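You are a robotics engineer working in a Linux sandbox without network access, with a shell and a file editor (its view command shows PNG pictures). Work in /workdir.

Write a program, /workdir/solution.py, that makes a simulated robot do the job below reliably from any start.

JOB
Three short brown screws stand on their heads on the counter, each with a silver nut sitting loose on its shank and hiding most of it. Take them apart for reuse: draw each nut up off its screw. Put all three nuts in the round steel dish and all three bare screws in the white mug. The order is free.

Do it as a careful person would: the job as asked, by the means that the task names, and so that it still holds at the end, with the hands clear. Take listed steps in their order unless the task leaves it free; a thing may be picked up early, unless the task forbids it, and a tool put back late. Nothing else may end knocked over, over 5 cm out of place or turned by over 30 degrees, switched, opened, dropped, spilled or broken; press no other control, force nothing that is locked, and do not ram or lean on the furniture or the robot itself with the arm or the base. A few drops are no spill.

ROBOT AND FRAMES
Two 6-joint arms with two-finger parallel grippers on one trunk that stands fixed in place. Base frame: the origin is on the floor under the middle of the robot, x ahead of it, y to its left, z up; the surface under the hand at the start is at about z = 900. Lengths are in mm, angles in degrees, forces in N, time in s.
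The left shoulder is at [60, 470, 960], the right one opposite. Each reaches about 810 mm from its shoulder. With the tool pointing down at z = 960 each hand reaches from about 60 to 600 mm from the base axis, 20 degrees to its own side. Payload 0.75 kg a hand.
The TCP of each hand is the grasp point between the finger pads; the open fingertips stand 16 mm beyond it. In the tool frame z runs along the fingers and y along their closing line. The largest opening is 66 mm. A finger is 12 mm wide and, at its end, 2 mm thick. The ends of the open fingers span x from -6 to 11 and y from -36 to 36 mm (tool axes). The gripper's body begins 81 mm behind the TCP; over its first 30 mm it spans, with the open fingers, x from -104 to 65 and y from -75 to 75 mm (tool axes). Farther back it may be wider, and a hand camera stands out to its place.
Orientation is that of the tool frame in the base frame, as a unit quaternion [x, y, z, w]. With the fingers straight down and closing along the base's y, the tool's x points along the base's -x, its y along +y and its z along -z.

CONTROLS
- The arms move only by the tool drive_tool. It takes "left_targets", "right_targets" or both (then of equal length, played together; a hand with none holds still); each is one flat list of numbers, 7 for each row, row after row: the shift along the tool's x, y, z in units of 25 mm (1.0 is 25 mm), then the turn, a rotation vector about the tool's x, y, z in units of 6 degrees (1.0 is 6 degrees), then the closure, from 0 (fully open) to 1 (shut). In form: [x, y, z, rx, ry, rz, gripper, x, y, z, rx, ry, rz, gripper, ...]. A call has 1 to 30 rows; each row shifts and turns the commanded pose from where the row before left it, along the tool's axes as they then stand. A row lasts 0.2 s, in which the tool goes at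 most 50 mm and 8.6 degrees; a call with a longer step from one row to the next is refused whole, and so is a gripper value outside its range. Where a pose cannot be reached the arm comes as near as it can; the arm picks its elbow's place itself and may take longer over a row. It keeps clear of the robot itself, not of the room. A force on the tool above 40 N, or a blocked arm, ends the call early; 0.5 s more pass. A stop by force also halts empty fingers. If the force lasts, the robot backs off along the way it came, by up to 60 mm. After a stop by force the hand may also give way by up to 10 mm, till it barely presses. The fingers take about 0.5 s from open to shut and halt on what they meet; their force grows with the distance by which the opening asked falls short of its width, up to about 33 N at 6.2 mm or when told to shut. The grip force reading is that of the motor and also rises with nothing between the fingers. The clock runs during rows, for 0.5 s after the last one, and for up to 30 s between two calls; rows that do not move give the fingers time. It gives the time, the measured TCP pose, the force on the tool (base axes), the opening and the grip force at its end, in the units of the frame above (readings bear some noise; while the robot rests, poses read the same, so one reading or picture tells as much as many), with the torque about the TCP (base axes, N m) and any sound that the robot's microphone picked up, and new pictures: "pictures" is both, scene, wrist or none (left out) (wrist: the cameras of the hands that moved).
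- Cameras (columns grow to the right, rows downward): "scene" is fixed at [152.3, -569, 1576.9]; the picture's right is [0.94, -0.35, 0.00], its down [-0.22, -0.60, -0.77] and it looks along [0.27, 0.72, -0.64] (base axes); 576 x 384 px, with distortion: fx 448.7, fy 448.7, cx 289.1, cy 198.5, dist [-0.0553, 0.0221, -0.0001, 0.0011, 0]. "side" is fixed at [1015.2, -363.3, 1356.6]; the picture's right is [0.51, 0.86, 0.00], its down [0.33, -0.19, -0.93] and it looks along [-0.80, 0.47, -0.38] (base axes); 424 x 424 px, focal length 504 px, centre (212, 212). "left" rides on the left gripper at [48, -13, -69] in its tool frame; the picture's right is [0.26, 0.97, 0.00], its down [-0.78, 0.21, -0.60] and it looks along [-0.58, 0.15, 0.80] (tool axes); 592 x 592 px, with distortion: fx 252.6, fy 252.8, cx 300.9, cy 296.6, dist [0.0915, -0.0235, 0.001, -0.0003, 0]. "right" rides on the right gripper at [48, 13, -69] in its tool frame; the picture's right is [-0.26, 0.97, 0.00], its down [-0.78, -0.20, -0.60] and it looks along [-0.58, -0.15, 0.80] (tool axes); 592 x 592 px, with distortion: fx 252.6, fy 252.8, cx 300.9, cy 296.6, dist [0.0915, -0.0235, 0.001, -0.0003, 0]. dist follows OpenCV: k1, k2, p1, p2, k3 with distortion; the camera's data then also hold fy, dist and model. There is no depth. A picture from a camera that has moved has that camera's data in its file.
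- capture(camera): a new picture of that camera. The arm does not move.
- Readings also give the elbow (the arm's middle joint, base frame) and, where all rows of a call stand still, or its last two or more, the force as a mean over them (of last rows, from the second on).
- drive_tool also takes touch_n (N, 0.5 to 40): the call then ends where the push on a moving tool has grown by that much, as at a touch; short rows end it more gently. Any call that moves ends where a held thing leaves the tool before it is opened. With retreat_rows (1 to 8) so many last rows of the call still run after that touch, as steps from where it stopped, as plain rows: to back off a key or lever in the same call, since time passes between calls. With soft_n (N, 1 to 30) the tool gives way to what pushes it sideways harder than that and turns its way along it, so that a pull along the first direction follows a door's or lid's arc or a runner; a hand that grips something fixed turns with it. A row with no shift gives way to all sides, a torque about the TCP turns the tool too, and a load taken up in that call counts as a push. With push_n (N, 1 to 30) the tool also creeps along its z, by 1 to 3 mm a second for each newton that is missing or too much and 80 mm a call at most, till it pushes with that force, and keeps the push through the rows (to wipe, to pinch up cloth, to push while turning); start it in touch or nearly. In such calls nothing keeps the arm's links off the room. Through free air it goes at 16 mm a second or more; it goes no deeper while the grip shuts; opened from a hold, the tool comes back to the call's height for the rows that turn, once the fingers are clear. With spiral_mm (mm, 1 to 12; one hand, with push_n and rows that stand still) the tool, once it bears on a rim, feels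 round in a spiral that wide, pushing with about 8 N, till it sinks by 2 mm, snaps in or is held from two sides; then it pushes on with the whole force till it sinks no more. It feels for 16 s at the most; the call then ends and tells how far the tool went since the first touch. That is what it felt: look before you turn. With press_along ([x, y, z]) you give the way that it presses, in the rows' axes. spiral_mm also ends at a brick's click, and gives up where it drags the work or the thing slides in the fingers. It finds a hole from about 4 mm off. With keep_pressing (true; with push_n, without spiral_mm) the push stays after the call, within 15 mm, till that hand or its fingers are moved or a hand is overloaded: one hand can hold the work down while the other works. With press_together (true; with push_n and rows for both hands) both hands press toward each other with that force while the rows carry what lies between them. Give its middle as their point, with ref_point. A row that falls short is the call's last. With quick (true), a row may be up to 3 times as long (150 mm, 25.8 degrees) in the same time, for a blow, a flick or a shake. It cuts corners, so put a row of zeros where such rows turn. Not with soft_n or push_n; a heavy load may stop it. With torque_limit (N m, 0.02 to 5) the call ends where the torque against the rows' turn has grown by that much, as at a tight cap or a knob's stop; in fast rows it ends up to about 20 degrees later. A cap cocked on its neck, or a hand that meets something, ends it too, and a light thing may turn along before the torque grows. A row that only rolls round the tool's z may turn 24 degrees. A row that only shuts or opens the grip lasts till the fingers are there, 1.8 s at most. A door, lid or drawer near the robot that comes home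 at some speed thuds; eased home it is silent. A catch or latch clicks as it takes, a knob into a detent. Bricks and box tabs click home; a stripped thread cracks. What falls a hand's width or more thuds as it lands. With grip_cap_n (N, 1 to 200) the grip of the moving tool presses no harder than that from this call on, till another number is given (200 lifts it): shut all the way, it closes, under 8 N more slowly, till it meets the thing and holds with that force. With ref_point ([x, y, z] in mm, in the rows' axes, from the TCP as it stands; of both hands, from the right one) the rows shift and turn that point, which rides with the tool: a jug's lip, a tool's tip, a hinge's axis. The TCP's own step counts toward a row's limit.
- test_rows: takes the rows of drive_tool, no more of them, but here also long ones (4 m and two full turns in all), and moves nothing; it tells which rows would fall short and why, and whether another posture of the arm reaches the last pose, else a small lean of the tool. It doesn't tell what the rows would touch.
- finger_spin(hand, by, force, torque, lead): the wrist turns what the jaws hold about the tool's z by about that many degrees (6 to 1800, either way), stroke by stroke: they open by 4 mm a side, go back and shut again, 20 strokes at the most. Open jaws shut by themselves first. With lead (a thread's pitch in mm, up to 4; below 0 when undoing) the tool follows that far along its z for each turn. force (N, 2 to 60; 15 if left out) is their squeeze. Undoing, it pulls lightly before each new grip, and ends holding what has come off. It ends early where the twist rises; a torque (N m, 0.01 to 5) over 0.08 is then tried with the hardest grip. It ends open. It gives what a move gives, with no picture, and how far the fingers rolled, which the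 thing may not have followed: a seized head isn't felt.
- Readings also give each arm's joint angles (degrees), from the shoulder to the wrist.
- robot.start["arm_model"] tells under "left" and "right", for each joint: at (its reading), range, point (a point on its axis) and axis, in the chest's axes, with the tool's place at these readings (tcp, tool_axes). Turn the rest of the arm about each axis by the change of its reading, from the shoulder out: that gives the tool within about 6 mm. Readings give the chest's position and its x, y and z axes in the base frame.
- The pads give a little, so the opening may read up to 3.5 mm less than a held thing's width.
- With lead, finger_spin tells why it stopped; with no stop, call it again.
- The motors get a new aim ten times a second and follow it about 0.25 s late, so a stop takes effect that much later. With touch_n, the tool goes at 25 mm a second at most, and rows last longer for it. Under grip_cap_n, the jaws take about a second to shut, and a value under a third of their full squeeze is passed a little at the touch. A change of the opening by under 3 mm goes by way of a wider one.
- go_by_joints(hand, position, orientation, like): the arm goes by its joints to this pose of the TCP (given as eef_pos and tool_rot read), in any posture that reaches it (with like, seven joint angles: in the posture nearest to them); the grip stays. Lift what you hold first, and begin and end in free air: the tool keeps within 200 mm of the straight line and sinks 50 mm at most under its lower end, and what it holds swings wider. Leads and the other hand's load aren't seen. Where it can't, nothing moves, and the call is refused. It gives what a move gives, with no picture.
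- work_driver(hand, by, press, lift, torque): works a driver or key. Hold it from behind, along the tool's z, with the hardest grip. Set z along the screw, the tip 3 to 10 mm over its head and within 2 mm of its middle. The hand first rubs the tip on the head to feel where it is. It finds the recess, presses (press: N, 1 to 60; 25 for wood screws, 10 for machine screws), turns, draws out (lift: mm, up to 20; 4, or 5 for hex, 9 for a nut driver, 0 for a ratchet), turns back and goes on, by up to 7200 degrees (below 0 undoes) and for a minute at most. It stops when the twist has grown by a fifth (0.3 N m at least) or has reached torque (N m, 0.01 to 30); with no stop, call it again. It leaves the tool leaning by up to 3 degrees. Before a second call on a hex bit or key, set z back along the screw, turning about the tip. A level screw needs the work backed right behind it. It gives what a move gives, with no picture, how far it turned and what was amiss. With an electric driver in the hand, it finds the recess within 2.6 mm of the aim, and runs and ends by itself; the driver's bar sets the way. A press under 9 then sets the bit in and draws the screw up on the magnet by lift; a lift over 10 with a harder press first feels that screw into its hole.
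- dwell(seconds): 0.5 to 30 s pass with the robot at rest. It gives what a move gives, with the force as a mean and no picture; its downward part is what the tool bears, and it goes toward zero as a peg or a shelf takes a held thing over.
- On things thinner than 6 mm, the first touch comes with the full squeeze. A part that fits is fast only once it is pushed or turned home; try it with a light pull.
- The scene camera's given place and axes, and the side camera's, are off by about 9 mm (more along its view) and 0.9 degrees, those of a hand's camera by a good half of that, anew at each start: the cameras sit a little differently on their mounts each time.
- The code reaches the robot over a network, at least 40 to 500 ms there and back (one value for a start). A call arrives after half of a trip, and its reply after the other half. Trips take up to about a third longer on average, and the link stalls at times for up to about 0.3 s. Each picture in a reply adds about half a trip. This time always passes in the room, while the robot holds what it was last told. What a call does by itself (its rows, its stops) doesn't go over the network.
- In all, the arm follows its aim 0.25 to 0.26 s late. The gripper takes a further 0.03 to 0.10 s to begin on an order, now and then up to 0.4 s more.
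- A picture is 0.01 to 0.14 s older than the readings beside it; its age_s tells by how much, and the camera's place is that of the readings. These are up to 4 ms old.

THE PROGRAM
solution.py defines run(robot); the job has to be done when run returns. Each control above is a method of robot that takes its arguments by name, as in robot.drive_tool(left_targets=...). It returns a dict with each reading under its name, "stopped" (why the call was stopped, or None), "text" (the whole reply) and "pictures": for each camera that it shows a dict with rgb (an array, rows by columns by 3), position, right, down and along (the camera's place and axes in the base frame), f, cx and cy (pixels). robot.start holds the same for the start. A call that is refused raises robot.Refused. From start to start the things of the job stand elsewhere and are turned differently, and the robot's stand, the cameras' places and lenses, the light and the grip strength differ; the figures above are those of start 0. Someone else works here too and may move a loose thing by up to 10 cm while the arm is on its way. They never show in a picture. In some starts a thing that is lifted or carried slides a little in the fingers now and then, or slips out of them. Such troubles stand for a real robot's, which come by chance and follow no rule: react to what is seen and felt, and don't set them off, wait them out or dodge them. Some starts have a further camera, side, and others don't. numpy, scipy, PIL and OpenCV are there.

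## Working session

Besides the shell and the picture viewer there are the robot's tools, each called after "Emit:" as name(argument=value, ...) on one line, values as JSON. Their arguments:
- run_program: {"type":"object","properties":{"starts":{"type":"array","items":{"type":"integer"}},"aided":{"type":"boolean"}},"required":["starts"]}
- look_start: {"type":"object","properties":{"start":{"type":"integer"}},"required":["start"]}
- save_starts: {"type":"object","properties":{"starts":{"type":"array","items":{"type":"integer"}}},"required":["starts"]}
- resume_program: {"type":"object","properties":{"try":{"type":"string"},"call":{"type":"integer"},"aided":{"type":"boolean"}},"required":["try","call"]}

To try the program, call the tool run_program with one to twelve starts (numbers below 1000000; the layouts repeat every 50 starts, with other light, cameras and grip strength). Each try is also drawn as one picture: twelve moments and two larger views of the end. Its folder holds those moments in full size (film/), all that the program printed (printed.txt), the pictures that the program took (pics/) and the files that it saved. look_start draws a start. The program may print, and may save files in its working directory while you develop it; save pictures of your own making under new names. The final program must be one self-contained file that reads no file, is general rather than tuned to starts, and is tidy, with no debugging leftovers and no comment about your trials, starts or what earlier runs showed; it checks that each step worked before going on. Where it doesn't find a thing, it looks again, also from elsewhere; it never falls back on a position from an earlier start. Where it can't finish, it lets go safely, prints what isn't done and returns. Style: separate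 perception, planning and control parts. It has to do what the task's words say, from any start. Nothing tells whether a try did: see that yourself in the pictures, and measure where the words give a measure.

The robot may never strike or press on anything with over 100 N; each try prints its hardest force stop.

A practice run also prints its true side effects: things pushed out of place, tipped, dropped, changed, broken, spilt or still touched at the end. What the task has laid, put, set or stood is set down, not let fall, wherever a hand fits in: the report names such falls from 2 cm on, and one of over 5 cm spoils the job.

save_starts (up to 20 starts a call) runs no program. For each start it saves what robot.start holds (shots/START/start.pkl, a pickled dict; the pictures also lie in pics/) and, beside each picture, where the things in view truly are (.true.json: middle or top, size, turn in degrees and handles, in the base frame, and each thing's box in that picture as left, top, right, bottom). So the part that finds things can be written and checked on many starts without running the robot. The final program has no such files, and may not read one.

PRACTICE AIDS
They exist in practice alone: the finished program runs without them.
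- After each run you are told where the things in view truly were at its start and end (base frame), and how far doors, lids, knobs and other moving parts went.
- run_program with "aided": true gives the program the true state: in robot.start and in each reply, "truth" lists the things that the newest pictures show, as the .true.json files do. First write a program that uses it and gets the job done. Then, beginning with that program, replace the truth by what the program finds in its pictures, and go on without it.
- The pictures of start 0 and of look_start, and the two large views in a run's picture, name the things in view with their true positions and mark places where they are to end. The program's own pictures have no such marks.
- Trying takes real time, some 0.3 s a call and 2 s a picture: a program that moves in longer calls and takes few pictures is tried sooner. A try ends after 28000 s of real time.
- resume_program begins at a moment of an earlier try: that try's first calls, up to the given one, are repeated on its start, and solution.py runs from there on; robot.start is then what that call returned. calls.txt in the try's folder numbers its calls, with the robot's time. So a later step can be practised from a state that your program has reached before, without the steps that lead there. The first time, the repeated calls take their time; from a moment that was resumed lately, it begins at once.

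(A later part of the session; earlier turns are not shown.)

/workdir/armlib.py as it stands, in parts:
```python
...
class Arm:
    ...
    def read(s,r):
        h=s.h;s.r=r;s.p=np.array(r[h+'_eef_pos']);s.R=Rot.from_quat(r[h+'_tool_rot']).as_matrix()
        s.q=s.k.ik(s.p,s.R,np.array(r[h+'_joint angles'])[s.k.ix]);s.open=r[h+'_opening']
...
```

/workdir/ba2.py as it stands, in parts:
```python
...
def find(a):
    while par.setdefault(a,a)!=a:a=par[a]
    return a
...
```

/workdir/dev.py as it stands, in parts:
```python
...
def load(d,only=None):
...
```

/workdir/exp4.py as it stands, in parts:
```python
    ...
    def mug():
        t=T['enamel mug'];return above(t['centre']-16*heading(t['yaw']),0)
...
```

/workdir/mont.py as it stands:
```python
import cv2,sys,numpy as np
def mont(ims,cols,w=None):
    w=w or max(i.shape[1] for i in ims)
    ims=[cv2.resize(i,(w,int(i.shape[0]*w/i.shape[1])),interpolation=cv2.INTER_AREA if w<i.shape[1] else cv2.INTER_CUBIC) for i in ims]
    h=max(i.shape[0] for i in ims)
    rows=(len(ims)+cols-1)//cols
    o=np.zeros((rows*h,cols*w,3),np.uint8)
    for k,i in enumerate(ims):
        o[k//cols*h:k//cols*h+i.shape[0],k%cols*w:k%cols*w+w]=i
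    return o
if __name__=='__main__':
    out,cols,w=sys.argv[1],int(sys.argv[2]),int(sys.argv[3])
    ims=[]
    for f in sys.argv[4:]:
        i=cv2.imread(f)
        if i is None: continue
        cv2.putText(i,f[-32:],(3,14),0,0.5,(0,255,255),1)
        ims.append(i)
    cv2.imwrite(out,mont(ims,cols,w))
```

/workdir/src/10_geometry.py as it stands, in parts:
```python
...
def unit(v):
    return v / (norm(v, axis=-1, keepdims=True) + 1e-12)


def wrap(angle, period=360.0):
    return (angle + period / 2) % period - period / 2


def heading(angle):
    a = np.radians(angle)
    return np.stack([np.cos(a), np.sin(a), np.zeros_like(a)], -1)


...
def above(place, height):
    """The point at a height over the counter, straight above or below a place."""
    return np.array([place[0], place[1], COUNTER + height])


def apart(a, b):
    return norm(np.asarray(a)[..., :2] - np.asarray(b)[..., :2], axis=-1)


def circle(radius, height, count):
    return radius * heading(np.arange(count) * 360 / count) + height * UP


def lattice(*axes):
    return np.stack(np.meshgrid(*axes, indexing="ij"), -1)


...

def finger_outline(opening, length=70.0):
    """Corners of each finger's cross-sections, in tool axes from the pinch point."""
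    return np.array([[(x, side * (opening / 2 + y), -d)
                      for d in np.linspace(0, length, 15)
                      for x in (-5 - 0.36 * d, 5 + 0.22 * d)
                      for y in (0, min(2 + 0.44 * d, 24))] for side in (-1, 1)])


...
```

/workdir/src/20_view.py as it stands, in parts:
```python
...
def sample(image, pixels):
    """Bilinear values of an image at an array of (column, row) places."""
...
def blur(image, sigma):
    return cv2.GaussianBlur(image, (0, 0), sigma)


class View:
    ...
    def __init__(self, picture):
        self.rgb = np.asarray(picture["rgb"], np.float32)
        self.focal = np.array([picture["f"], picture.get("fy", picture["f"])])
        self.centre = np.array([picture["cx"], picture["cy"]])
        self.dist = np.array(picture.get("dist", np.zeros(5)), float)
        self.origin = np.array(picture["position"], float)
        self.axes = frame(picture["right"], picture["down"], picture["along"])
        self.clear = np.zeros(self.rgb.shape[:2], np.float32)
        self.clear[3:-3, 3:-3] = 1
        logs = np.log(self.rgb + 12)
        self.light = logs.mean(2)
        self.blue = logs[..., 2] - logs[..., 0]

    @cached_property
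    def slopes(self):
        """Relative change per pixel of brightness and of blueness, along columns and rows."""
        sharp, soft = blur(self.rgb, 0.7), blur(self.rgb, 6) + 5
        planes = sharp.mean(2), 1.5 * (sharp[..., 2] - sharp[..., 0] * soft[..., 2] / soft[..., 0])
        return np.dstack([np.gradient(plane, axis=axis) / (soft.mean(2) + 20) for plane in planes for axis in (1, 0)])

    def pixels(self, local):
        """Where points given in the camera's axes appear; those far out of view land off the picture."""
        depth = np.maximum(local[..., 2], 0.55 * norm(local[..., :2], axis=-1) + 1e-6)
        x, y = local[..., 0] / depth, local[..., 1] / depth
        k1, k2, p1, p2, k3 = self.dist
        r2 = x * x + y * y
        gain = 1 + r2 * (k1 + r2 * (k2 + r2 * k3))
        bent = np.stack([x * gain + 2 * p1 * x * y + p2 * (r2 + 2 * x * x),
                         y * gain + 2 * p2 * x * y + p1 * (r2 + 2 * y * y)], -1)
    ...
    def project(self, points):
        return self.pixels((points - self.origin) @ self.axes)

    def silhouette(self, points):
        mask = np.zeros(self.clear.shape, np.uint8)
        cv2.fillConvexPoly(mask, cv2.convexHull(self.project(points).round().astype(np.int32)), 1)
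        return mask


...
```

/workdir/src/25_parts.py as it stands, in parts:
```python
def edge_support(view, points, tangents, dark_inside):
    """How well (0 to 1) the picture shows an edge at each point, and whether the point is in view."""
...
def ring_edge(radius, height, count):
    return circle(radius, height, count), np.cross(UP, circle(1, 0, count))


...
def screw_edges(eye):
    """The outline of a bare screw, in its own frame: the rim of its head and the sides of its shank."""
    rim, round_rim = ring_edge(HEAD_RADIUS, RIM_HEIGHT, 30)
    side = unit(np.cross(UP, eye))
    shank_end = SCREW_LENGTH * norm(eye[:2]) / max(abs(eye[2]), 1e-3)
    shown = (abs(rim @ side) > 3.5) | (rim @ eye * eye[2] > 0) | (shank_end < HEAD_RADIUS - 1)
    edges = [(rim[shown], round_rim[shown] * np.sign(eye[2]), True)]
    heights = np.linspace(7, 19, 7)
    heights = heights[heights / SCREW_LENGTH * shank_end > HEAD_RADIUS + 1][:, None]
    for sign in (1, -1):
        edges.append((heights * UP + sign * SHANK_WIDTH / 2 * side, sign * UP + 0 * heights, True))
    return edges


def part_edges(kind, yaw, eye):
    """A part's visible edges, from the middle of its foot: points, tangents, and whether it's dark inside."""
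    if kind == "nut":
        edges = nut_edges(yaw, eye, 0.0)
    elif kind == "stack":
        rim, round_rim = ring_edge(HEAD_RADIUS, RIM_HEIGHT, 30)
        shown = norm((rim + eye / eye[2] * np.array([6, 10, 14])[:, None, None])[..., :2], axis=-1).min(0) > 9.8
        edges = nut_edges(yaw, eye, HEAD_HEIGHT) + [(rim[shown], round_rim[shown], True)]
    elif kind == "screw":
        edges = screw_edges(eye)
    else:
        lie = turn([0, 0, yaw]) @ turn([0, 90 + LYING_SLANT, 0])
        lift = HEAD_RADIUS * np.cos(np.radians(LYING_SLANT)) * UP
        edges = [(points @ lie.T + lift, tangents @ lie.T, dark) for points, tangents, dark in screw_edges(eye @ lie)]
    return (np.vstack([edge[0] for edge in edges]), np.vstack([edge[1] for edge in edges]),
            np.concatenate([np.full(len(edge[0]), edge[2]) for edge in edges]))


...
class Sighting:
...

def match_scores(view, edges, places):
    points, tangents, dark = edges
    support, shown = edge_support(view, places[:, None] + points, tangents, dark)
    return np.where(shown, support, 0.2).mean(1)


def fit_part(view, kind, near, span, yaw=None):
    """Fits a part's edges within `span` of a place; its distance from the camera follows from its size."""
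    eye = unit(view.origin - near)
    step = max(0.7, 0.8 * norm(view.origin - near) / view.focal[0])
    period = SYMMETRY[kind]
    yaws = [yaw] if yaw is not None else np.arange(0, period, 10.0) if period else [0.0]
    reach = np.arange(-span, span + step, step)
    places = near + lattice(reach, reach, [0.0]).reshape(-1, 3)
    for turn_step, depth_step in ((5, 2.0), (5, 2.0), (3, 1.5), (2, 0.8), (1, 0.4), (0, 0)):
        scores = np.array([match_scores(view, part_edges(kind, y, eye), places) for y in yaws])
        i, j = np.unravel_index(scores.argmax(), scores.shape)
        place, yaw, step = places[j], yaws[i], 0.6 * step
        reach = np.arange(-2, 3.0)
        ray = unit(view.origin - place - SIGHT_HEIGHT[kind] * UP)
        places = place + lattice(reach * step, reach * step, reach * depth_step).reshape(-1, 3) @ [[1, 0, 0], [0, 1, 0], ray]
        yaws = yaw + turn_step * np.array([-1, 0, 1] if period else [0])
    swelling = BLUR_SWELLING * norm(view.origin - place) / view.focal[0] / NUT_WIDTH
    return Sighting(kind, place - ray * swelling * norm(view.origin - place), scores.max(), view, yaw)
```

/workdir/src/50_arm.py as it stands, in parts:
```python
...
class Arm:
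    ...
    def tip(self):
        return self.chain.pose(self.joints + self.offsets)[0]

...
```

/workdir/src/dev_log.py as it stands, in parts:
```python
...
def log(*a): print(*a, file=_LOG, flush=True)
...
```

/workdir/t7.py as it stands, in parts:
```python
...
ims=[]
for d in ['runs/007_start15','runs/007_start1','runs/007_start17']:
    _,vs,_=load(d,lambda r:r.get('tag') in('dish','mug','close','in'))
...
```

View /workdir/v/a.png

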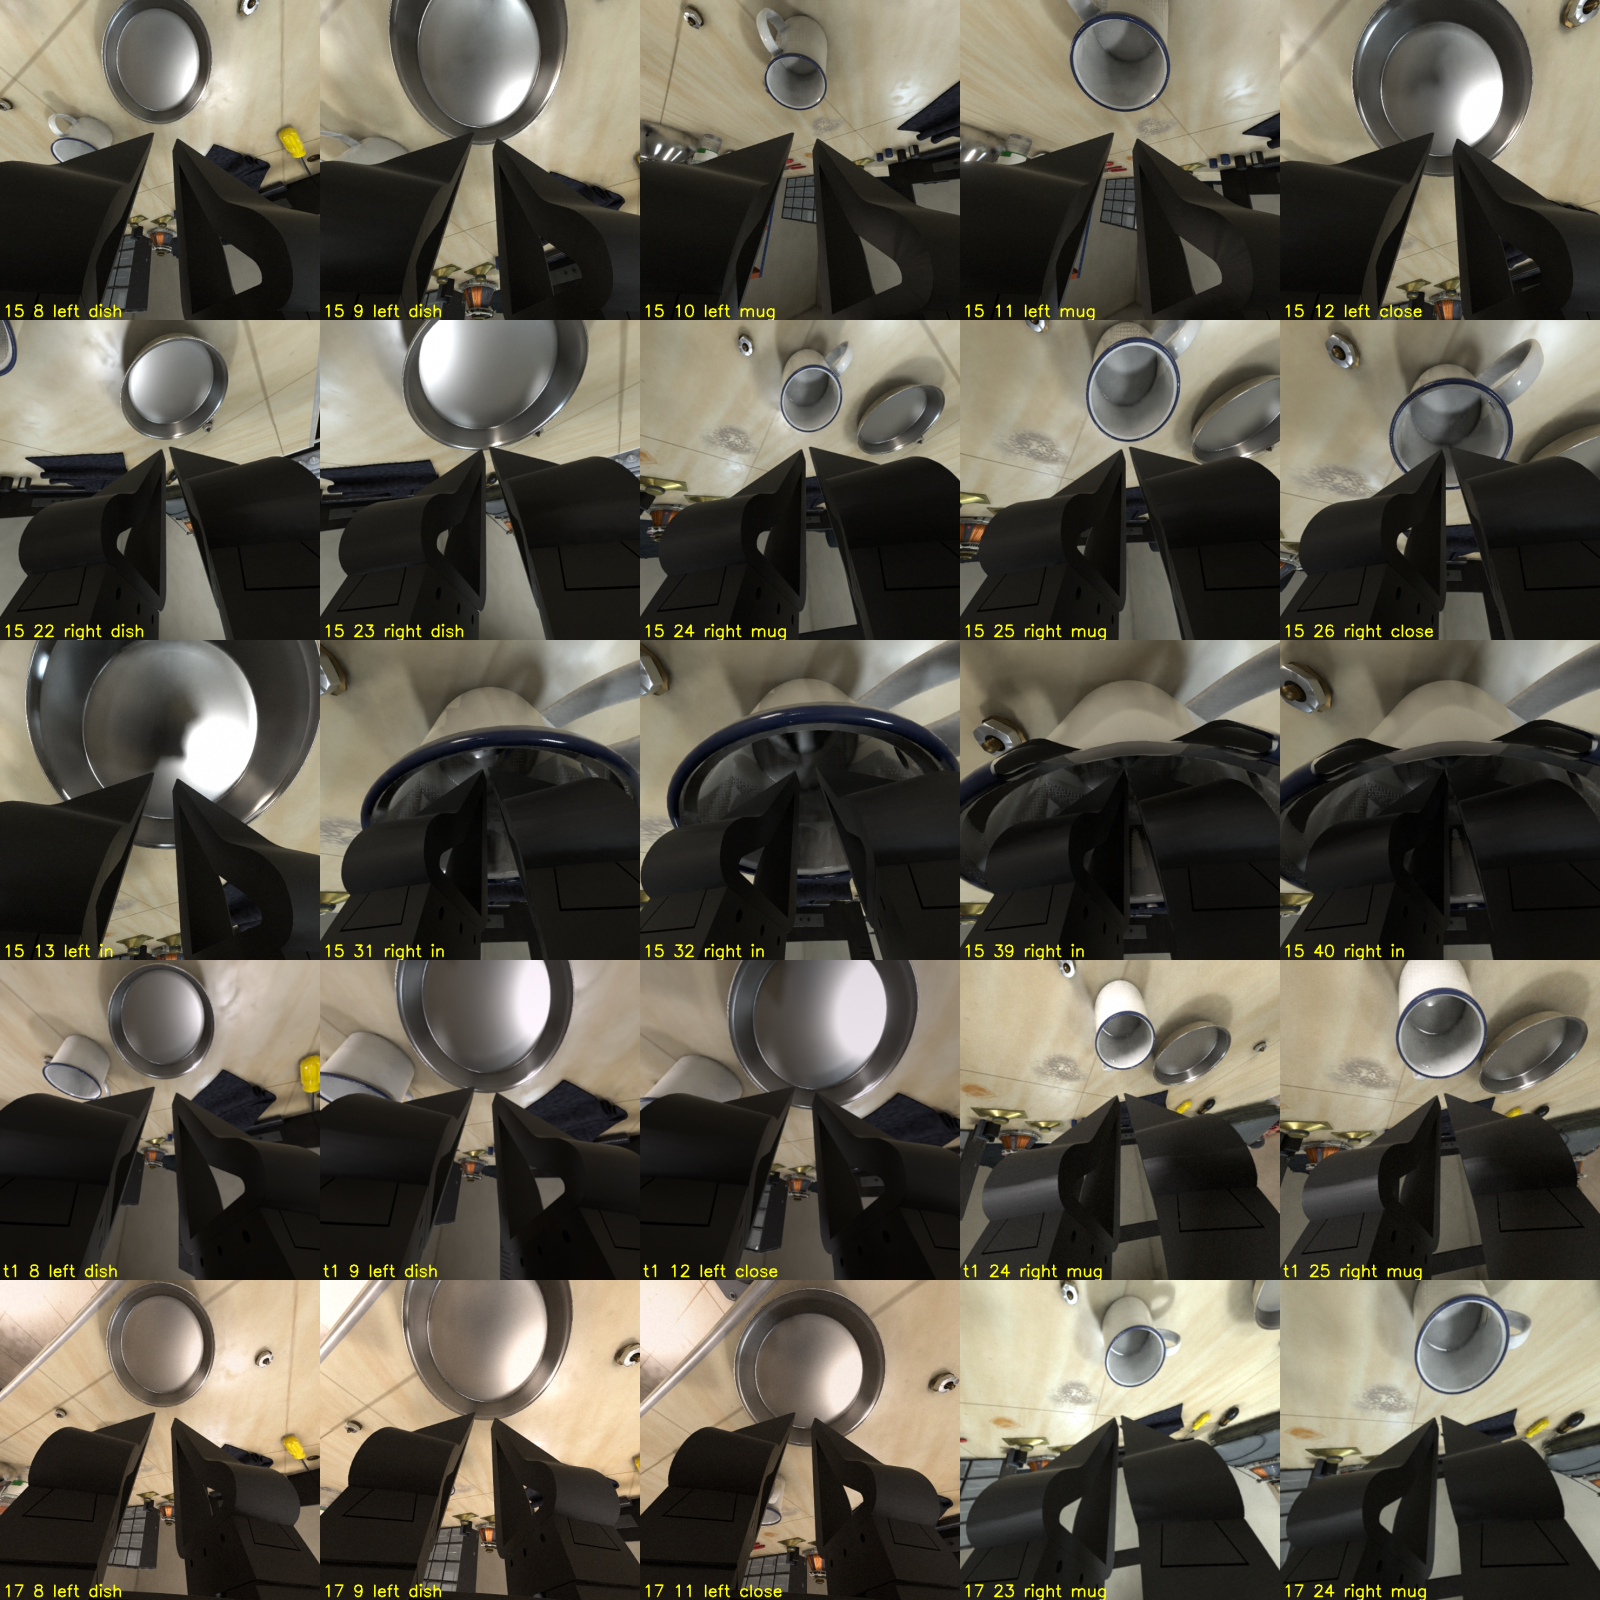

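```bash
cd /workdir && cat > t8.py <<'E'
from dev import *
ims=[]
for d in ['runs/007_start15','runs/007_start10','runs/007_start18']:
    _,vs,_=load(d,lambda r:r.get('tag') in('dish','mug','close','in'))
    for side,tag,k,h,R in(('left','close','dish',41.5,90),('left','in','dish',41.5,90),('right','close','mug',78.5,90),('right','mug','mug',70,90)):
        v=[v for v in vs if v.side==side and v.tag==tag][0]
        G=v.T[k]+lattice(np.linspace(R,-R,360),np.linspace(R,-R,360),[h])[:,:,0]
        im=sample(v.rgb,v.project(G))[...,::-1].astype('u1').copy()
        for i in range(0,360,20):cv2.line(im,(i,0),(i,6),(0,0,255));cv2.line(im,(0,i),(6,i),(0,0,255))
        cv2.putText(im,str(np.round(v.origin-v.T[k])),(10,350),0,.5,(0,255,255),1)
        ims.append(im)
cv2.imwrite('v/a.png',mont(ims,4))
E
python3 t8.py
```

```text
(no output)
```

View /workdir/v/a.png

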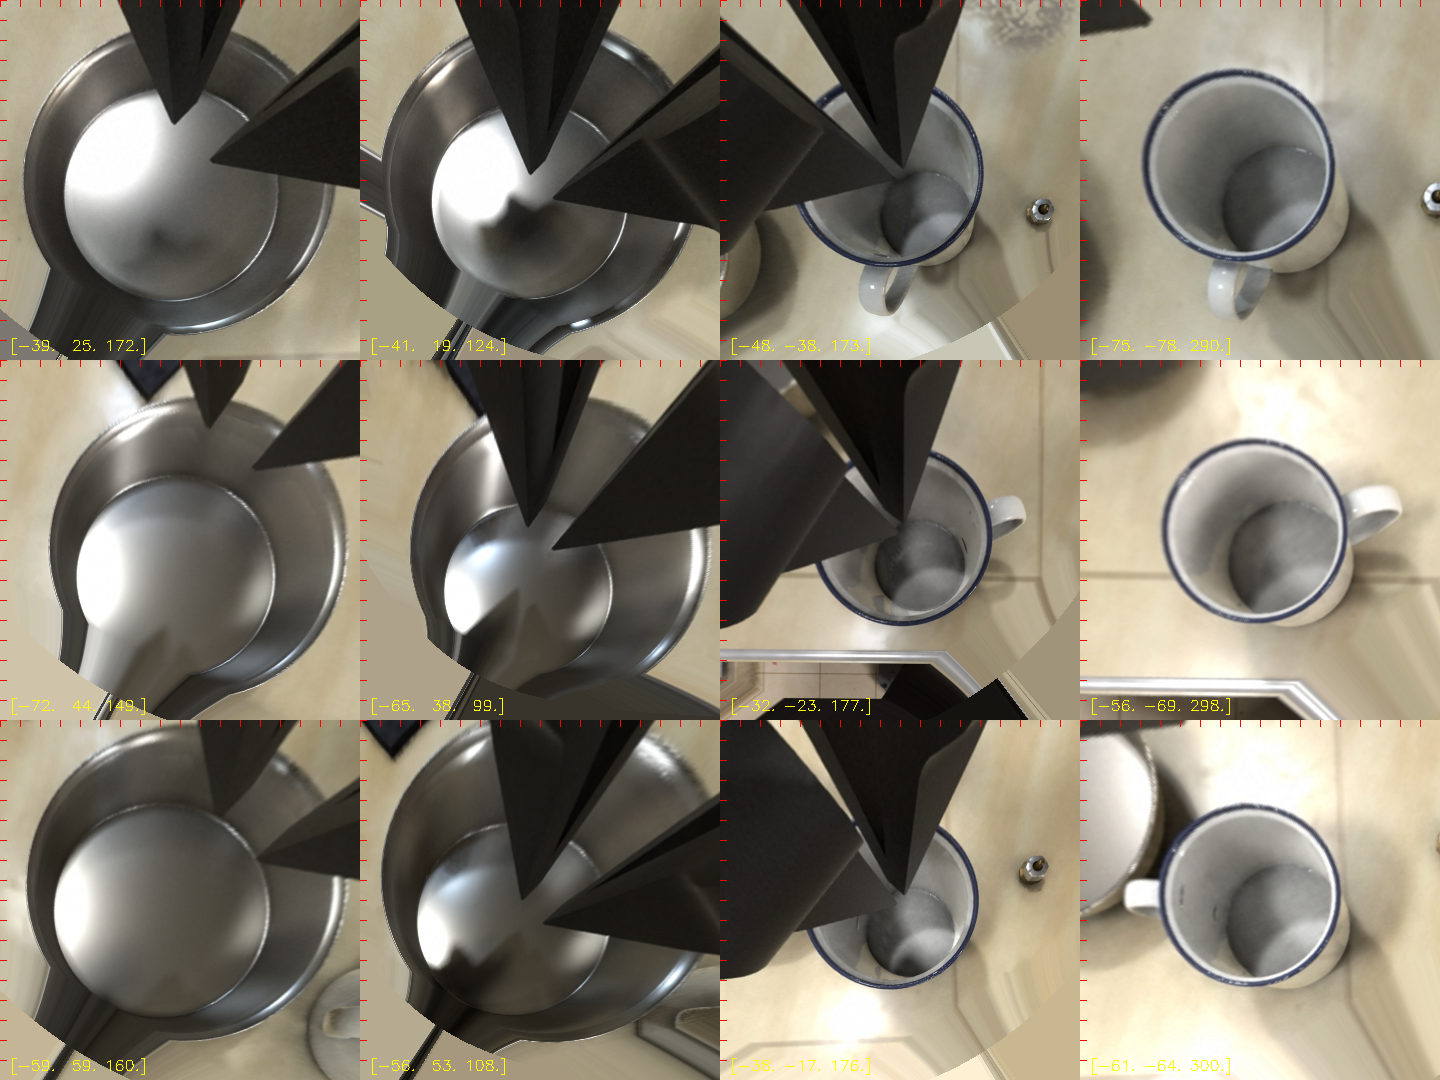

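```bash
cd /workdir && cat > src/00_head.py <<'E'
"""Draws three nuts off their screws; the nuts go into the dish, the screws into the mug.

Lengths are in mm and angles in degrees, in the robot's base frame unless said otherwise.
"""
from dataclasses import dataclass, field
from functools import cached_property

import cv2
import numpy as np
from numpy.linalg import norm
from scipy.optimize import least_squares
from scipy.spatial.transform import Rotation

UP = np.array([0.0, 0.0, 1.0])
COUNTER = 900.0
ZONE_X, ZONE_Y, CELL = (150, 740), (-480, 480), 2.0  # the part of the room that is mapped from above

PINCH = np.array([3.5, 0.0, 17.5])  # the middle of the fingertips, in the tool frame
FULL_OPENING = 66.0
STRETCH_MARGIN = 22.0

NUT_WIDTH, NUT_HEIGHT, HOLE_RADIUS = 16.2, 8.0, 3.8
HEAD_RADIUS, HEAD_HEIGHT, BRIM_HEIGHT = 10.1, 6.0, 4.5
SHANK_WIDTH, SCREW_LENGTH, LYING_SLANT = 5.0, 22.0, 27.0
MUG_RADIUS, MUG_BORE, MUG_HEIGHT = 43.0, 38.0, 80.0
DISH_RADIUS, DISH_BORE, DISH_HEIGHT = 74.0, 67.0, 42.0
VESSELS = ("mug", "dish")


@dataclass(frozen=True)
class Shape:
    """How a thing shows in a picture."""
    width: float  # of its main outline
    height: float  # of that outline over its foot
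    period: float  # the turn after which it looks the same; 0 if it is round


SHAPES = {
    "stack": Shape(NUT_WIDTH, 12.0, 60),
    "nut": Shape(NUT_WIDTH, NUT_HEIGHT, 60),
    "screw": Shape(2 * HEAD_RADIUS, BRIM_HEIGHT, 0),
    "lying screw": Shape(2 * HEAD_RADIUS, 8.0, 360),
    "mug": Shape(2 * MUG_RADIUS, MUG_HEIGHT - 1.5, 0),
    "dish": Shape(2 * DISH_RADIUS, DISH_HEIGHT - 1.0, 0),
}


E
python3 - <<'E'
s=open('/workdir/src/10_geometry.py').read()
s=s.replace('''def finger_outline(opening, length=70.0):
    """Corners of each finger's cross-sections, in tool axes from the pinch point."""
    return np.array([[(x, side * (opening / 2 + y), -d)
                      for d in np.linspace(0, length, 15)
                      for x in (-5 - 0.36 * d, 5 + 0.22 * d)
                      for y in (0, min(2 + 0.44 * d, 24))] for side in (-1, 1)])''','''def finger_outline(opening, length=70.0):
    """Points round each finger's cross-sections, in tool axes from the pinch point."""
    return np.array([[(x, side * (opening / 2 + y), -d)
                      for d in np.arange(0, length, 4.0)
                      for x in np.linspace(-5 - 0.36 * d, 5 + 0.22 * d, 3)
                      for y in (0, 2 + 0.44 * d)] for side in (-1, 1)])''')
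open('/workdir/src/10_geometry.py','w').write(s)

s=open('/workdir/src/20_view.py').read()
s=s.replace('''        logs = np.log(self.rgb + 12)
        self.light = logs.mean(2)
        self.blue = logs[..., 2] - logs[..., 0]

''','''
    @cached_property
    def tones(self):
        """Brightness and blueness on a logarithmic scale, where exposure and colour cast only add a constant."""
        logs = np.log(blur(self.rgb, 0.8) + 12)
        return np.dstack([logs.mean(2), logs[..., 2] - logs[..., 0]])

''')
s=s.replace('''    def silhouette(self''','''    def from_above(self, height):
        """The picture laid out on a level grid: its points, their tones and whether they are in view."""
        grid = lattice(np.arange(*ZONE_X, CELL), np.arange(*ZONE_Y, CELL), [COUNTER + height])[:, :, 0]
        pixels = self.project(grid)
        steep = apart(grid, self.origin) < 2 * (self.origin[2] - COUNTER - height)
        return grid, sample(self.tones, pixels), (sample(self.clear, pixels) > 0.99) & steep

    def silhouette(self''')
open('/workdir/src/20_view.py','w').write(s)

s=open('/workdir/src/25_parts.py').read()
s=s.replace('RIM_HEIGHT','BRIM_HEIGHT')
s=s.replace('''def part_edges(kind, yaw, eye):
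    """A part's visible edges,''','''def model_edges(kind, yaw, eye):
    """A thing's visible edges,''')
s=s.replace('''    if kind == "nut":
        edges''','''    if kind == "mug":
        inner, round_inner = ring_edge(MUG_BAND, SHAPES[kind].height, 48)
        edges = [(*ring_edge(MUG_RADIUS, SHAPES[kind].height, 48), True), (inner, -round_inner, True)]
    elif kind == "dish":
        floor, round_floor = ring_edge(DISH_BORE, 2.0, 32)
        shown = norm((floor + eye / eye[2] * DISH_HEIGHT)[:, :2], axis=1) < DISH_RADIUS
        edges = [(*ring_edge(DISH_RADIUS, SHAPES[kind].height, 64), False), (floor[shown], round_floor[shown], False)]
    elif kind == "nut":
        edges''')
i=s.index('def match_scores')
s=s[:i]+'''def match_scores(view, edges, places):
    points, tangents, dark = edges
    support, shown = edge_support(view, places[:, None] + points, tangents, dark)
    return np.where(shown, support, 0.2).mean(1)


def fit_model(view, kind, near, span, yaw=None):
    """Fits a thing's edges within `span` of a place; its distance from the camera follows from its size."""
    shape = SHAPES[kind]
    eye, distance = unit(view.origin - near), norm(view.origin - near - shape.height * UP)
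    pixel = distance / view.focal[0]
    step = max(0.7, 0.8 * pixel)
    yaws = [yaw] if yaw is not None else np.arange(0, shape.period, 10.0) if shape.period else [0.0]
    reach = np.arange(-span, span + step, step)
    places = near + lattice(reach, reach, [0.0]).reshape(-1, 3)
    for turn_step, depth_step in ((5, 2.0), (5, 2.0), (3, 1.5), (2, 0.8), (1, 0.4), (0, 0)):
        scores = np.array([match_scores(view, model_edges(kind, y, eye), places) for y in yaws])
        i, j = np.unravel_index(scores.argmax(), scores.shape)
        place, yaw, step = places[j], yaws[i], 0.6 * step
        reach = np.arange(-2, 3.0)
        ray = unit(view.origin - place - shape.height * UP)
        places = place + lattice(reach * step, reach * step, reach * depth_step).reshape(-1, 3) @ [[1, 0, 0], [0, 1, 0], ray]
        yaws = yaw + turn_step * np.array([-1, 0, 1] if shape.period else [0])
    swelling = 1.1 * pixel / shape.width  # blur widens an outline by about a pixel
    return Sighting(kind, place - swelling * distance * ray, scores.max(), view, yaw)


'''
open('/workdir/src/25_parts.py','w').write(s)
s=open('/workdir/src/00_head.py').read()
s=s.replace('MUG_RADIUS, MUG_BORE, MUG_HEIGHT = 43.0, 38.0, 80.0','MUG_RADIUS, MUG_BAND, MUG_BORE, MUG_HEIGHT = 43.0, 39.8, 38.0, 80.0')
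open('/workdir/src/00_head.py','w').write(s)
E
cat > src/30_find.py <<'E'
def kernel_polar(radius):
    reach = np.arange(-np.ceil(radius / CELL), np.ceil(radius / CELL) + 1) * CELL
    x, y = np.meshgrid(reach, reach, indexing="ij")
    return np.hypot(x, y), np.arctan2(y, x)


def correlate(image, kernel):
    return cv2.filter2D(image.astype(np.float32), -1, kernel.astype(np.float32), borderType=cv2.BORDER_CONSTANT)


def find_vessel(view, kind):
    """The best fit of the mug or the dish anywhere in a picture, starting from circles of its size."""
    shape = SHAPES[kind]
    grid, tones, shown = view.from_above(shape.height)
    along_x, along_y = np.gradient(blur(tones, 0.6), axis=(0, 1))
    doubled = ((along_x + 1j * along_y) ** 2).sum(2)
    edges = shown * doubled / (abs(doubled) + 0.04 ** 2)
    circles = []
    for scale in np.arange(0.86, 1.15, 3.0 / shape.width):
        radii, angles = kernel_polar(scale * shape.width / 2 + 3)
        ring = np.maximum(1 - abs(radii - scale * (shape.width / 2 - 1)) / 3, 0)
        ring /= ring.sum()
        match = correlate(edges.real, ring * np.cos(2 * angles)) + correlate(edges.imag, ring * np.sin(2 * angles))
        middle = grid.reshape(-1, 3)[match.argmax()]
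        circles.append((match.max(), middle, view.origin + (middle - view.origin) / scale - shape.height * UP))
    circles.sort(key=lambda found: -found[0])
    starts = [foot for i, (_, middle, foot) in enumerate(circles)
              if sum(apart(middle, other[1]) < 5 for other in circles[:i]) < 2][:5]
    return max((fit_model(view, kind, foot, 3) for foot in starts), key=lambda sighting: sighting.score)


E
cat > t9.py <<'E'
from dev import *
import time
def truth(v,start):
    if hasattr(v,'T'):return v.T
    T={t['name']:t for t in start['truth']+v.truth};t=T['enamel mug']
    return dict(mug=above(t['centre']-16*heading(t['yaw']),0),dish=above(T['steel parts dish']['centre'],0),myaw=t['yaw'])
if __name__=='__main__':
  R=[];t0=time.time()
  for d in sorted(glob.glob('runs/007*')):
    start,vs,_=load(d,lambda r:r['tip'][2]>990 and 'T' in r)
    for v in vs:
        T=truth(v,start)
        for k in VESSELS:
            f=find_vessel(v,k);sh=SHAPES[k]
            vis=(sample(v.clear,v.project(T[k]+circle(sh.width/2,sh.height,36)))>.99).mean()
            vf=(sample(v.clear,v.project(f.place+circle(sh.width/2,sh.height,36)))>.99).mean()
            R.append((d,v.n,v.tag,k,f.score,vis,vf,f.place-T[k],f.place))
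  pickle.dump(R,open('v/ves.pkl','wb'));print((time.time()-t0)/len(R))
  for k in VESSELS:
    good=[r for r in R if r[3]==k and norm(r[7])<45];bad=[r for r in R if r[3]==k and norm(r[7])>=45]
    print(k,len(good),len(bad),'bad top',[(r[0][-2:],r[1],round(float(r[4]),2),round(r[5],2)) for r in sorted(bad,key=lambda r:-r[4])[:6]])
    print(' missed',[(r[0][-2:],r[1],round(float(r[4]),2),round(float(r[5]),2)) for r in bad if r[5]>.6])
    for lo,hi in((0,.4),(.4,.6),(.6,.8),(.8,1.1)):
        s=[r[4] for r in good if lo<=r[6]<hi]
        if s:print('  vis',lo,len(s),np.percentile(s,[0,10,50,100]))
E
python3 t9.py 2>&1 | sed 's/np.float64//g'
```

```text
0.6356590301140972
mug 82 92 bad top [('18', 22, 0.43, (0.0)), ('17', 21, 0.41, (0.17)), ('12', 5, 0.38, (0.0)), ('15', 22, 0.38, (0.14)), ('18', 23, 0.38, (0.0)), ('17', 22, 0.37, (0.0))]
 missed [('14', 19, 0.21, 1.0)]
  vis 0 1 [0.38 0.38 0.38 0.38]
  vis 0.4 15 [0.21 0.33 0.44 0.55]
  vis 0.6 9 [0.47 0.47 0.53 0.62]
  vis 0.8 57 [0.43 0.52 0.7  0.79]
dish 92 82 bad top [('16', 11, 0.61, (0.0)), ('t1', 11, 0.6, (0.11)), ('15', 20, 0.6, (0.58)), ('18', 11, 0.6, (0.28)), ('12', 11, 0.59, (0.0)), ('15', 11, 0.58, (0.0))]
 missed [('t1', 20, 0.43, 0.81), ('15', 25, 0.4, 0.67), ('16', 20, 0.45, 0.67), ('18', 20, 0.37, 0.69)]
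  vis 0 5 [0.24 0.29 0.36 0.4 ]
  vis 0.4 20 [0.3  0.36 0.39 0.51]
  vis 0.6 35 [0.38 0.41 0.48 0.56]
  vis 0.8 32 [0.47 0.51 0.59 0.67]
```

```bash
cd /workdir && cat > src/30_find.py <<'E'
def kernel_polar(radius):
    reach = np.arange(-np.ceil(radius / CELL), np.ceil(radius / CELL) + 1) * CELL
    x, y = np.meshgrid(reach, reach, indexing="ij")
    return np.hypot(x, y), np.arctan2(y, x)


def correlate(image, kernel):
    return cv2.filter2D(image.astype(np.float32), -1, kernel.astype(np.float32), borderType=cv2.BORDER_CONSTANT)


def rim_in_view(view, kind, place):
    return (sample(view.clear, view.project(place + circle(SHAPES[kind].width / 2, SHAPES[kind].height, 36))) > 0.99).mean()


def vessel_cover(view, kind, place, margin):
    """The pixels that a vessel's body takes up."""
    radius, height = SHAPES[kind].width / 2 + margin, SHAPES[kind].height
    return view.silhouette(place + np.vstack([circle(radius, 0, 24), circle(radius, height, 24)]))


def best_circle(view, kind, covered):
    """The best fit of the mug or the dish anywhere in a picture, starting from circles of about its size."""
    shape = SHAPES[kind]
    grid, tones, shown = view.from_above(shape.height, covered)
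    along_x, along_y = np.gradient(blur(tones, 0.6), axis=(0, 1))
    doubled = ((along_x + 1j * along_y) ** 2).sum(2)  # twice the angle, so that an edge's sign doesn't count
    edges = shown * doubled / (abs(doubled) + 0.04 ** 2)
    circles = []
    for scale in np.arange(0.86, 1.15, 3.0 / shape.width):
        radii, angles = kernel_polar(scale * shape.width / 2 + 3)
        ring = np.maximum(1 - abs(radii - scale * (shape.width / 2 - 1)) / 3, 0)
        ring /= ring.sum()
        match = correlate(edges.real, ring * np.cos(2 * angles)) + correlate(edges.imag, ring * np.sin(2 * angles))
        middle = grid.reshape(-1, 3)[match.argmax()]
        circles.append((match.max(), middle, view.origin + (middle - view.origin) / scale - shape.height * UP))
    circles.sort(key=lambda found: -found[0])
    feet = [foot for i, (_, middle, foot) in enumerate(circles)
            if sum(apart(middle, other[1]) < 5 for other in circles[:i]) < 2]
    return max((fit_model(view, kind, foot, 3) for foot in feet[:5]), key=lambda sighting: sighting.score)


def band_contrast(view, place):
    """How much darker and how much bluer than the enamel inside it the band on the mug's rim is."""
    band, enamel = (sample(view.tones, view.project(place + circle(radius, SHAPES["mug"].height, 72)))
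                    for radius in ((MUG_RADIUS + MUG_BAND) / 2, MUG_BAND - 4))
    shown = sample(view.clear, view.project(place + circle(MUG_BAND, SHAPES["mug"].height, 72))) > 0.99
    return np.median((band - enamel)[shown], axis=0) * [-1, 1]


def find_vessels(view):
    """Sightings of the mug and of the dish, where enough of their rims is in view."""
    found, covered = [], np.zeros_like(view.clear)
    for kind in VESSELS:
        best = best_circle(view, kind, covered)
        share = rim_in_view(view, kind, best.place)
        best.share = share
        if share > 0.5 and best.score > 0.25 + 0.2 * share and (kind == "dish" or min(band_contrast(view, best.place)) > 0.1):
            found.append(best)
            covered += vessel_cover(view, kind, best.place, 3)
    return found


def handle_scores(view, place):
    """For each direction round the mug, how much a pale strap with two edges shows there."""
    arc = np.array([(52, 68), (57, 69), (62, 68), (67, 65), (71, 61)], float)
    out = heading(HANDLE_DIRECTIONS)[:, None]
    middle, side = place + out * arc[:, :1] + UP * arc[:, 1:], np.cross(UP, out)
    tangents = unit(np.gradient(middle, axis=1))
    supports = [edge_support(view, middle + sign * HANDLE_WIDTH / 2 * side, tangents, False) for sign in (1, -1)]
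    shown = supports[0][1] & supports[1][1]
    blue = sample(view.tones, view.project(middle))[..., 1]
    pale = np.clip((blue - np.median(blue[shown] if shown.any() else blue)) / 0.3, -0.3, 0.6)
    return np.where(shown, (supports[0][0] + supports[1][0]) / 2 + pale, np.nan)


def find_blobs(view, covered):
    """Places where something of the size of a nut or screw stands out from the counter, with its contrast."""
    grid, tones, shown = view.from_above(6.0, covered)
    radii, angles = kernel_polar(30)

    def mean(image, mask):
        share = correlate(shown, mask / mask.sum())
        return correlate(image * shown, mask / mask.sum()) / np.maximum(share, 0.01), share

    sectors = [(radii > 19) & (radii < 28) & (abs(wrap(np.degrees(angles) - a)) < 25) for a in range(0, 360, 45)]
    dark = tones[..., 1] * 0.7 - tones[..., 0]
    inside, inside_shown = mean(dark, radii < 9)
    around, around_shown = np.array([mean(dark, sector) for sector in sectors]).swapaxes(0, 1)
    contrast = inside - np.sort(np.where(around_shown > 0.3, around, -9), axis=0)[-1]
    contrast[(inside_shown < 0.8) | ((around_shown > 0.3).sum(0) < 5)] = 0
    peaks = (contrast > 0.12) & (contrast == cv2.dilate(contrast, np.ones((11, 11))))
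    return list(zip(grid[peaks] - 6.0 * UP, contrast[peaks]))


def find_counter_edge(view):
    """The x at which the wood ends at the counter's metal front edge; None if that isn't in view."""
    grid, tones, shown = view.from_above(0.0, 0)
    step = np.where(shown[:-3] & shown[3:], np.clip(tones[:-3, :, 1] - tones[3:, :, 1], -0.1, 0.1), 0)
    x, y = grid[1:-2, :, 0] - ZONE_X[0], grid[1:-2, :, 1] - view.origin[1]
    lengths = np.array([np.histogram(x + slope * y, np.arange(0, 250, CELL), weights=step / 0.1 * CELL)[0]
                        for slope in np.arange(-0.12, 0.121, 0.01)]).max(0)
    return ZONE_X[0] + CELL * (lengths.argmax() + 1), lengths.max()


E
python3 - <<'E'
s=open('/workdir/src/20_view.py').read()
s=s.replace('def from_above(self, height):','def from_above(self, height, covered):').replace('(sample(self.clear, pixels) > 0.99) & steep','(sample(self.clear - covered, pixels) > 0.99) & steep')
open('/workdir/src/20_view.py','w').write(s)
s=open('/workdir/src/00_head.py').read()
s=s.replace('DISH_RADIUS, DISH_BORE','HANDLE_WIDTH, HANDLE_DIRECTIONS = 14.0, np.arange(0, 360, 4.0)\nDISH_RADIUS, DISH_BORE',1)
open('/workdir/src/00_head.py','w').write(s)
E
cat > t10.py <<'E'
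from t9 import *
from multiprocessing import Pool
def one(d):
    out=[]
    start,vs,_=load(d,lambda r:r['tip'][2]>990 and ('T' in r or '004' in d))
    N=np.array([t['centre'] for t in start['truth'] if t['name']=='nut'])
    for v in vs:
        T=truth(v,start);F=find_vessels(v);cov=np.zeros_like(v.clear)
        for f in F:
            cov+=vessel_cover(v,f.kind,f.place,3)
            out.append(('ves',d,v.n,f.kind,f.score,f.share,f.place-T[f.kind],band_contrast(v,f.place) if f.kind=='mug' else None,f.place))
            if f.kind=='mug':out.append(('handle',d,v.n,handle_scores(v,f.place),T['myaw']))
        for p,c in find_blobs(v,cov):out.append(('blob',d,v.n,p,c,apart(N,p).min()))
        if v.tip[2]>1100:out.append(('edge',d,v.n,*find_counter_edge(v),N[:,0].max()-224,v.tip))
    return out
if __name__=='__main__':
    R=sum(Pool(2).map(one,sorted(glob.glob('runs/00[47]*'))),[]);pickle.dump(R,open('v/find.pkl','wb'))
E
cat > t11.py <<'E'
from dev import *
import warnings;warnings.simplefilter('ignore')
R=pickle.load(open('v/find.pkl','rb'))
for k in VESSELS:
    V=[r for r in R if r[0]=='ves' and r[3]==k];print(k,len(V),'bad',[(r[1][5:],r[2],round(r[4],2),r[6].round()) for r in V if norm(r[6])>45])
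print('band',np.percentile([r[7] for r in R if r[0]=='ves' and r[3]=='mug'],[0,5,50],axis=0).T)
H=[r for r in R if r[0]=='handle']
for d in sorted({r[1] for r in H}):
    h=[r for r in H if r[1]==d];s=np.nanmean(np.hstack([r[3] for r in h]),1);e=wrap(HANDLE_DIRECTIONS-h[0][4])
    print(d[5:],'all',e[np.nanargmax(s)],'%.2f %.2f'%(np.nanmax(s),np.nanmax(s[abs(e)>25])),' '.join('%.1f/%.1f'%(np.nanmax(np.nan_to_num(r[3]).mean(1)[abs(e)<15]),np.nanmax(np.nan_to_num(r[3]).mean(1)[abs(e)>25])) for r in h))
B=[r for r in R if r[0]=='blob']
print('true blobs',np.percentile([r[4] for r in B if r[5]<40],[0,2,5,10,50,100]),sum(r[5]<40 for r in B))
print('false',[(r[1][5:],r[2],r[3][:2].round(),round(float(r[4]),2)) for r in sorted([r for r in B if r[5]>=40],key=lambda r:-r[4])[:25]],sum(r[5]>=40 for r in B))
print('edge',sorted([(int(r[4]),int(r[3]-r[5])) for r in R if r[0]=='edge' and r[4]>90]))
E
time python3 t10.py; python3 t11.py | sed 's/np.float64//g;s/array//g'
```

```text
mug 71 bad []
dish 103 bad [('004_start8', 8, (0.47), ([ 190., -208.,  -52.])), ('004_start8', 14, (0.54), ([ 187., -109.,  -24.])), ('007_start12', 11, (0.47), ([ 166., -228.,  -20.])), ('007_start12', 20, (0.53), ([207., -89., -27.])), ('007_start15', 11, (0.6), ([  79., -253.,  -30.])), ('007_start16', 11, (0.61), ([  99., -260.,  -18.])), ('007_start17', 19, (0.49), ([ 275., -131.,  -34.]))]
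band [[0.21 0.33 0.57]
 [0.1  0.11 0.2 ]]
004_start11 all -20.0 0.63 0.58 0.0/0.4 0.6/0.6
004_start2 all 0.0 0.80 0.56 0.8/0.5 0.8/0.7
004_start3 all 5.0 0.84 0.21 0.9/0.3 1.1/0.4
004_start4 all 4.0 0.82 0.66 1.1/0.6 0.6/0.5
004_start5 all -68.0 0.56 0.56 0.5/0.3
004_start6 all -1.0 0.58 0.50 0.0/0.4 0.8/0.6 0.0/0.3 0.0/0.5 0.4/1.0
004_start7 all -1.0 0.55 0.20 0.7/0.2 0.5/0.3
004_start8 all -2.0 0.87 0.72 0.9/0.7
007_start1 all -1.0 0.60 0.24 0.6/0.4 0.0/0.9 0.7/0.5 0.7/0.9 0.6/0.6 0.4/0.5 0.7/0.9 0.6/0.4 0.6/0.2 0.0/0.4
007_start10 all -2.0 0.66 0.32 0.8/0.3 0.7/0.4 0.8/0.7 0.5/0.5 0.5/0.6
007_start12 all -1.0 0.60 0.33 0.9/1.0 0.6/0.2 0.4/0.4 0.4/0.9 0.6/0.7 0.6/0.4 0.0/0.5
007_start14 all 2.0 0.84 0.68 0.0/0.9 0.9/1.0 0.0/0.2 0.6/0.2
007_start15 all 0.0 0.75 0.27 0.9/0.3 0.0/0.4 0.0/0.2 0.8/0.5 0.6/0.9 0.7/0.3 0.4/0.3 0.8/0.2
007_start16 all 0.0 0.76 0.28 0.9/0.5 0.8/0.5 0.7/0.9 0.8/0.3 0.6/0.9 0.8/0.3 0.9/0.3 0.0/0.4
007_start17 all -2.0 0.68 0.45 0.9/0.7 0.8/1.1 0.5/0.4 0.5/0.3
007_start18 all 4.0 0.72 0.36 0.9/1.0 0.9/0.4 0.8/0.8 0.7/0.6 0.6/0.8 0.8/0.7 0.7/0.6 0.0/0.6
true blobs [0.12 0.14 0.16 0.24 0.4  0.57] 317
false [('007_start17', 16, ([734., 118.]), 1.44), ('007_start10', 26, ([260., -62.]), 1.41), ('004_start11', 14, ([ 256., -146.]), 1.35), ('004_start4', 2, ([734., 136.]), 1.3), ('007_start14', 4, ([264., 430.]), 1.28), ('007_start16', 20, ([244., -98.]), 1.26), ('004_start4', 3, ([734., 140.]), 1.22), ('004_start5', 14, ([ 310., -112.]), 1.22), ('007_start10', 25, ([262., -40.]), 1.2), ('007_start10', 4, ([262., 410.]), 1.18), ('007_start12', 23, ([314., 138.]), 1.16), ('007_start16', 19, ([242., -94.]), 1.11), ('004_start4', 4, ([726., 142.]), 1.07), ('007_start17', 21, ([726., 132.]), 1.06), ('007_start1', 25, ([680., 164.]), 1.02), ('004_start5', 9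, ([710., 140.]), 1.0), ('004_start4', 0, ([732., 376.]), 0.98), ('007_start12', 26, ([426., -44.]), 0.93), ('004_start4', 6, ([726., 142.]), 0.93), ('007_start12', 25, ([482.,   0.]), 0.92), ('004_start4', 5, ([726., 142.]), 0.9), ('004_start7', 9, ([ 704., -470.]), 0.89), ('007_start12', 5, ([250.,  30.]), 0.88), ('004_start6', 0, ([734., 384.]), 0.87), ('007_start12', 5, ([698., 378.]), 0.87)] 1206
edge [(99, 82), (102, 74), (120, 76), (130, 62), (131, 70), (136, 80), (140, 76), (143, 82), (145, 82), (153, 78), (155, 22), (159, 20), (170, 86), (176, 82), (176, 82), (179, 72), (189, 72), (192, 12), (203, 80), (204, 24), (204, 72), (210, 20), (218, 42), (225, 66), (230, 64), (232, 38), (232, 80), (235, 72), (254, 20), (268, 66), (270, 6), (276, 16), (284, 8), (284, 8), (284, 12), (284, 34), (290, 6), (299, 14), (329, 28), (334, 10), (347, 8), (348, 38), (361, 26), (362, 10), (365, 20), (380, 16), (384, 14), (398, 30), (408, 24), (413, 14), (422, 38), (424, 10), (430, 20), (436, 18), (474, 22), (480, -4), (518, 16), (552, 30), (574, 12), (580, 8), (585, 8), (600, 10), (602, 30), (603, 30), (620, 28), (638, 24), (652, 12)]
real	4m3.021s
user	5m25.323s
sys	0m2.978s
```

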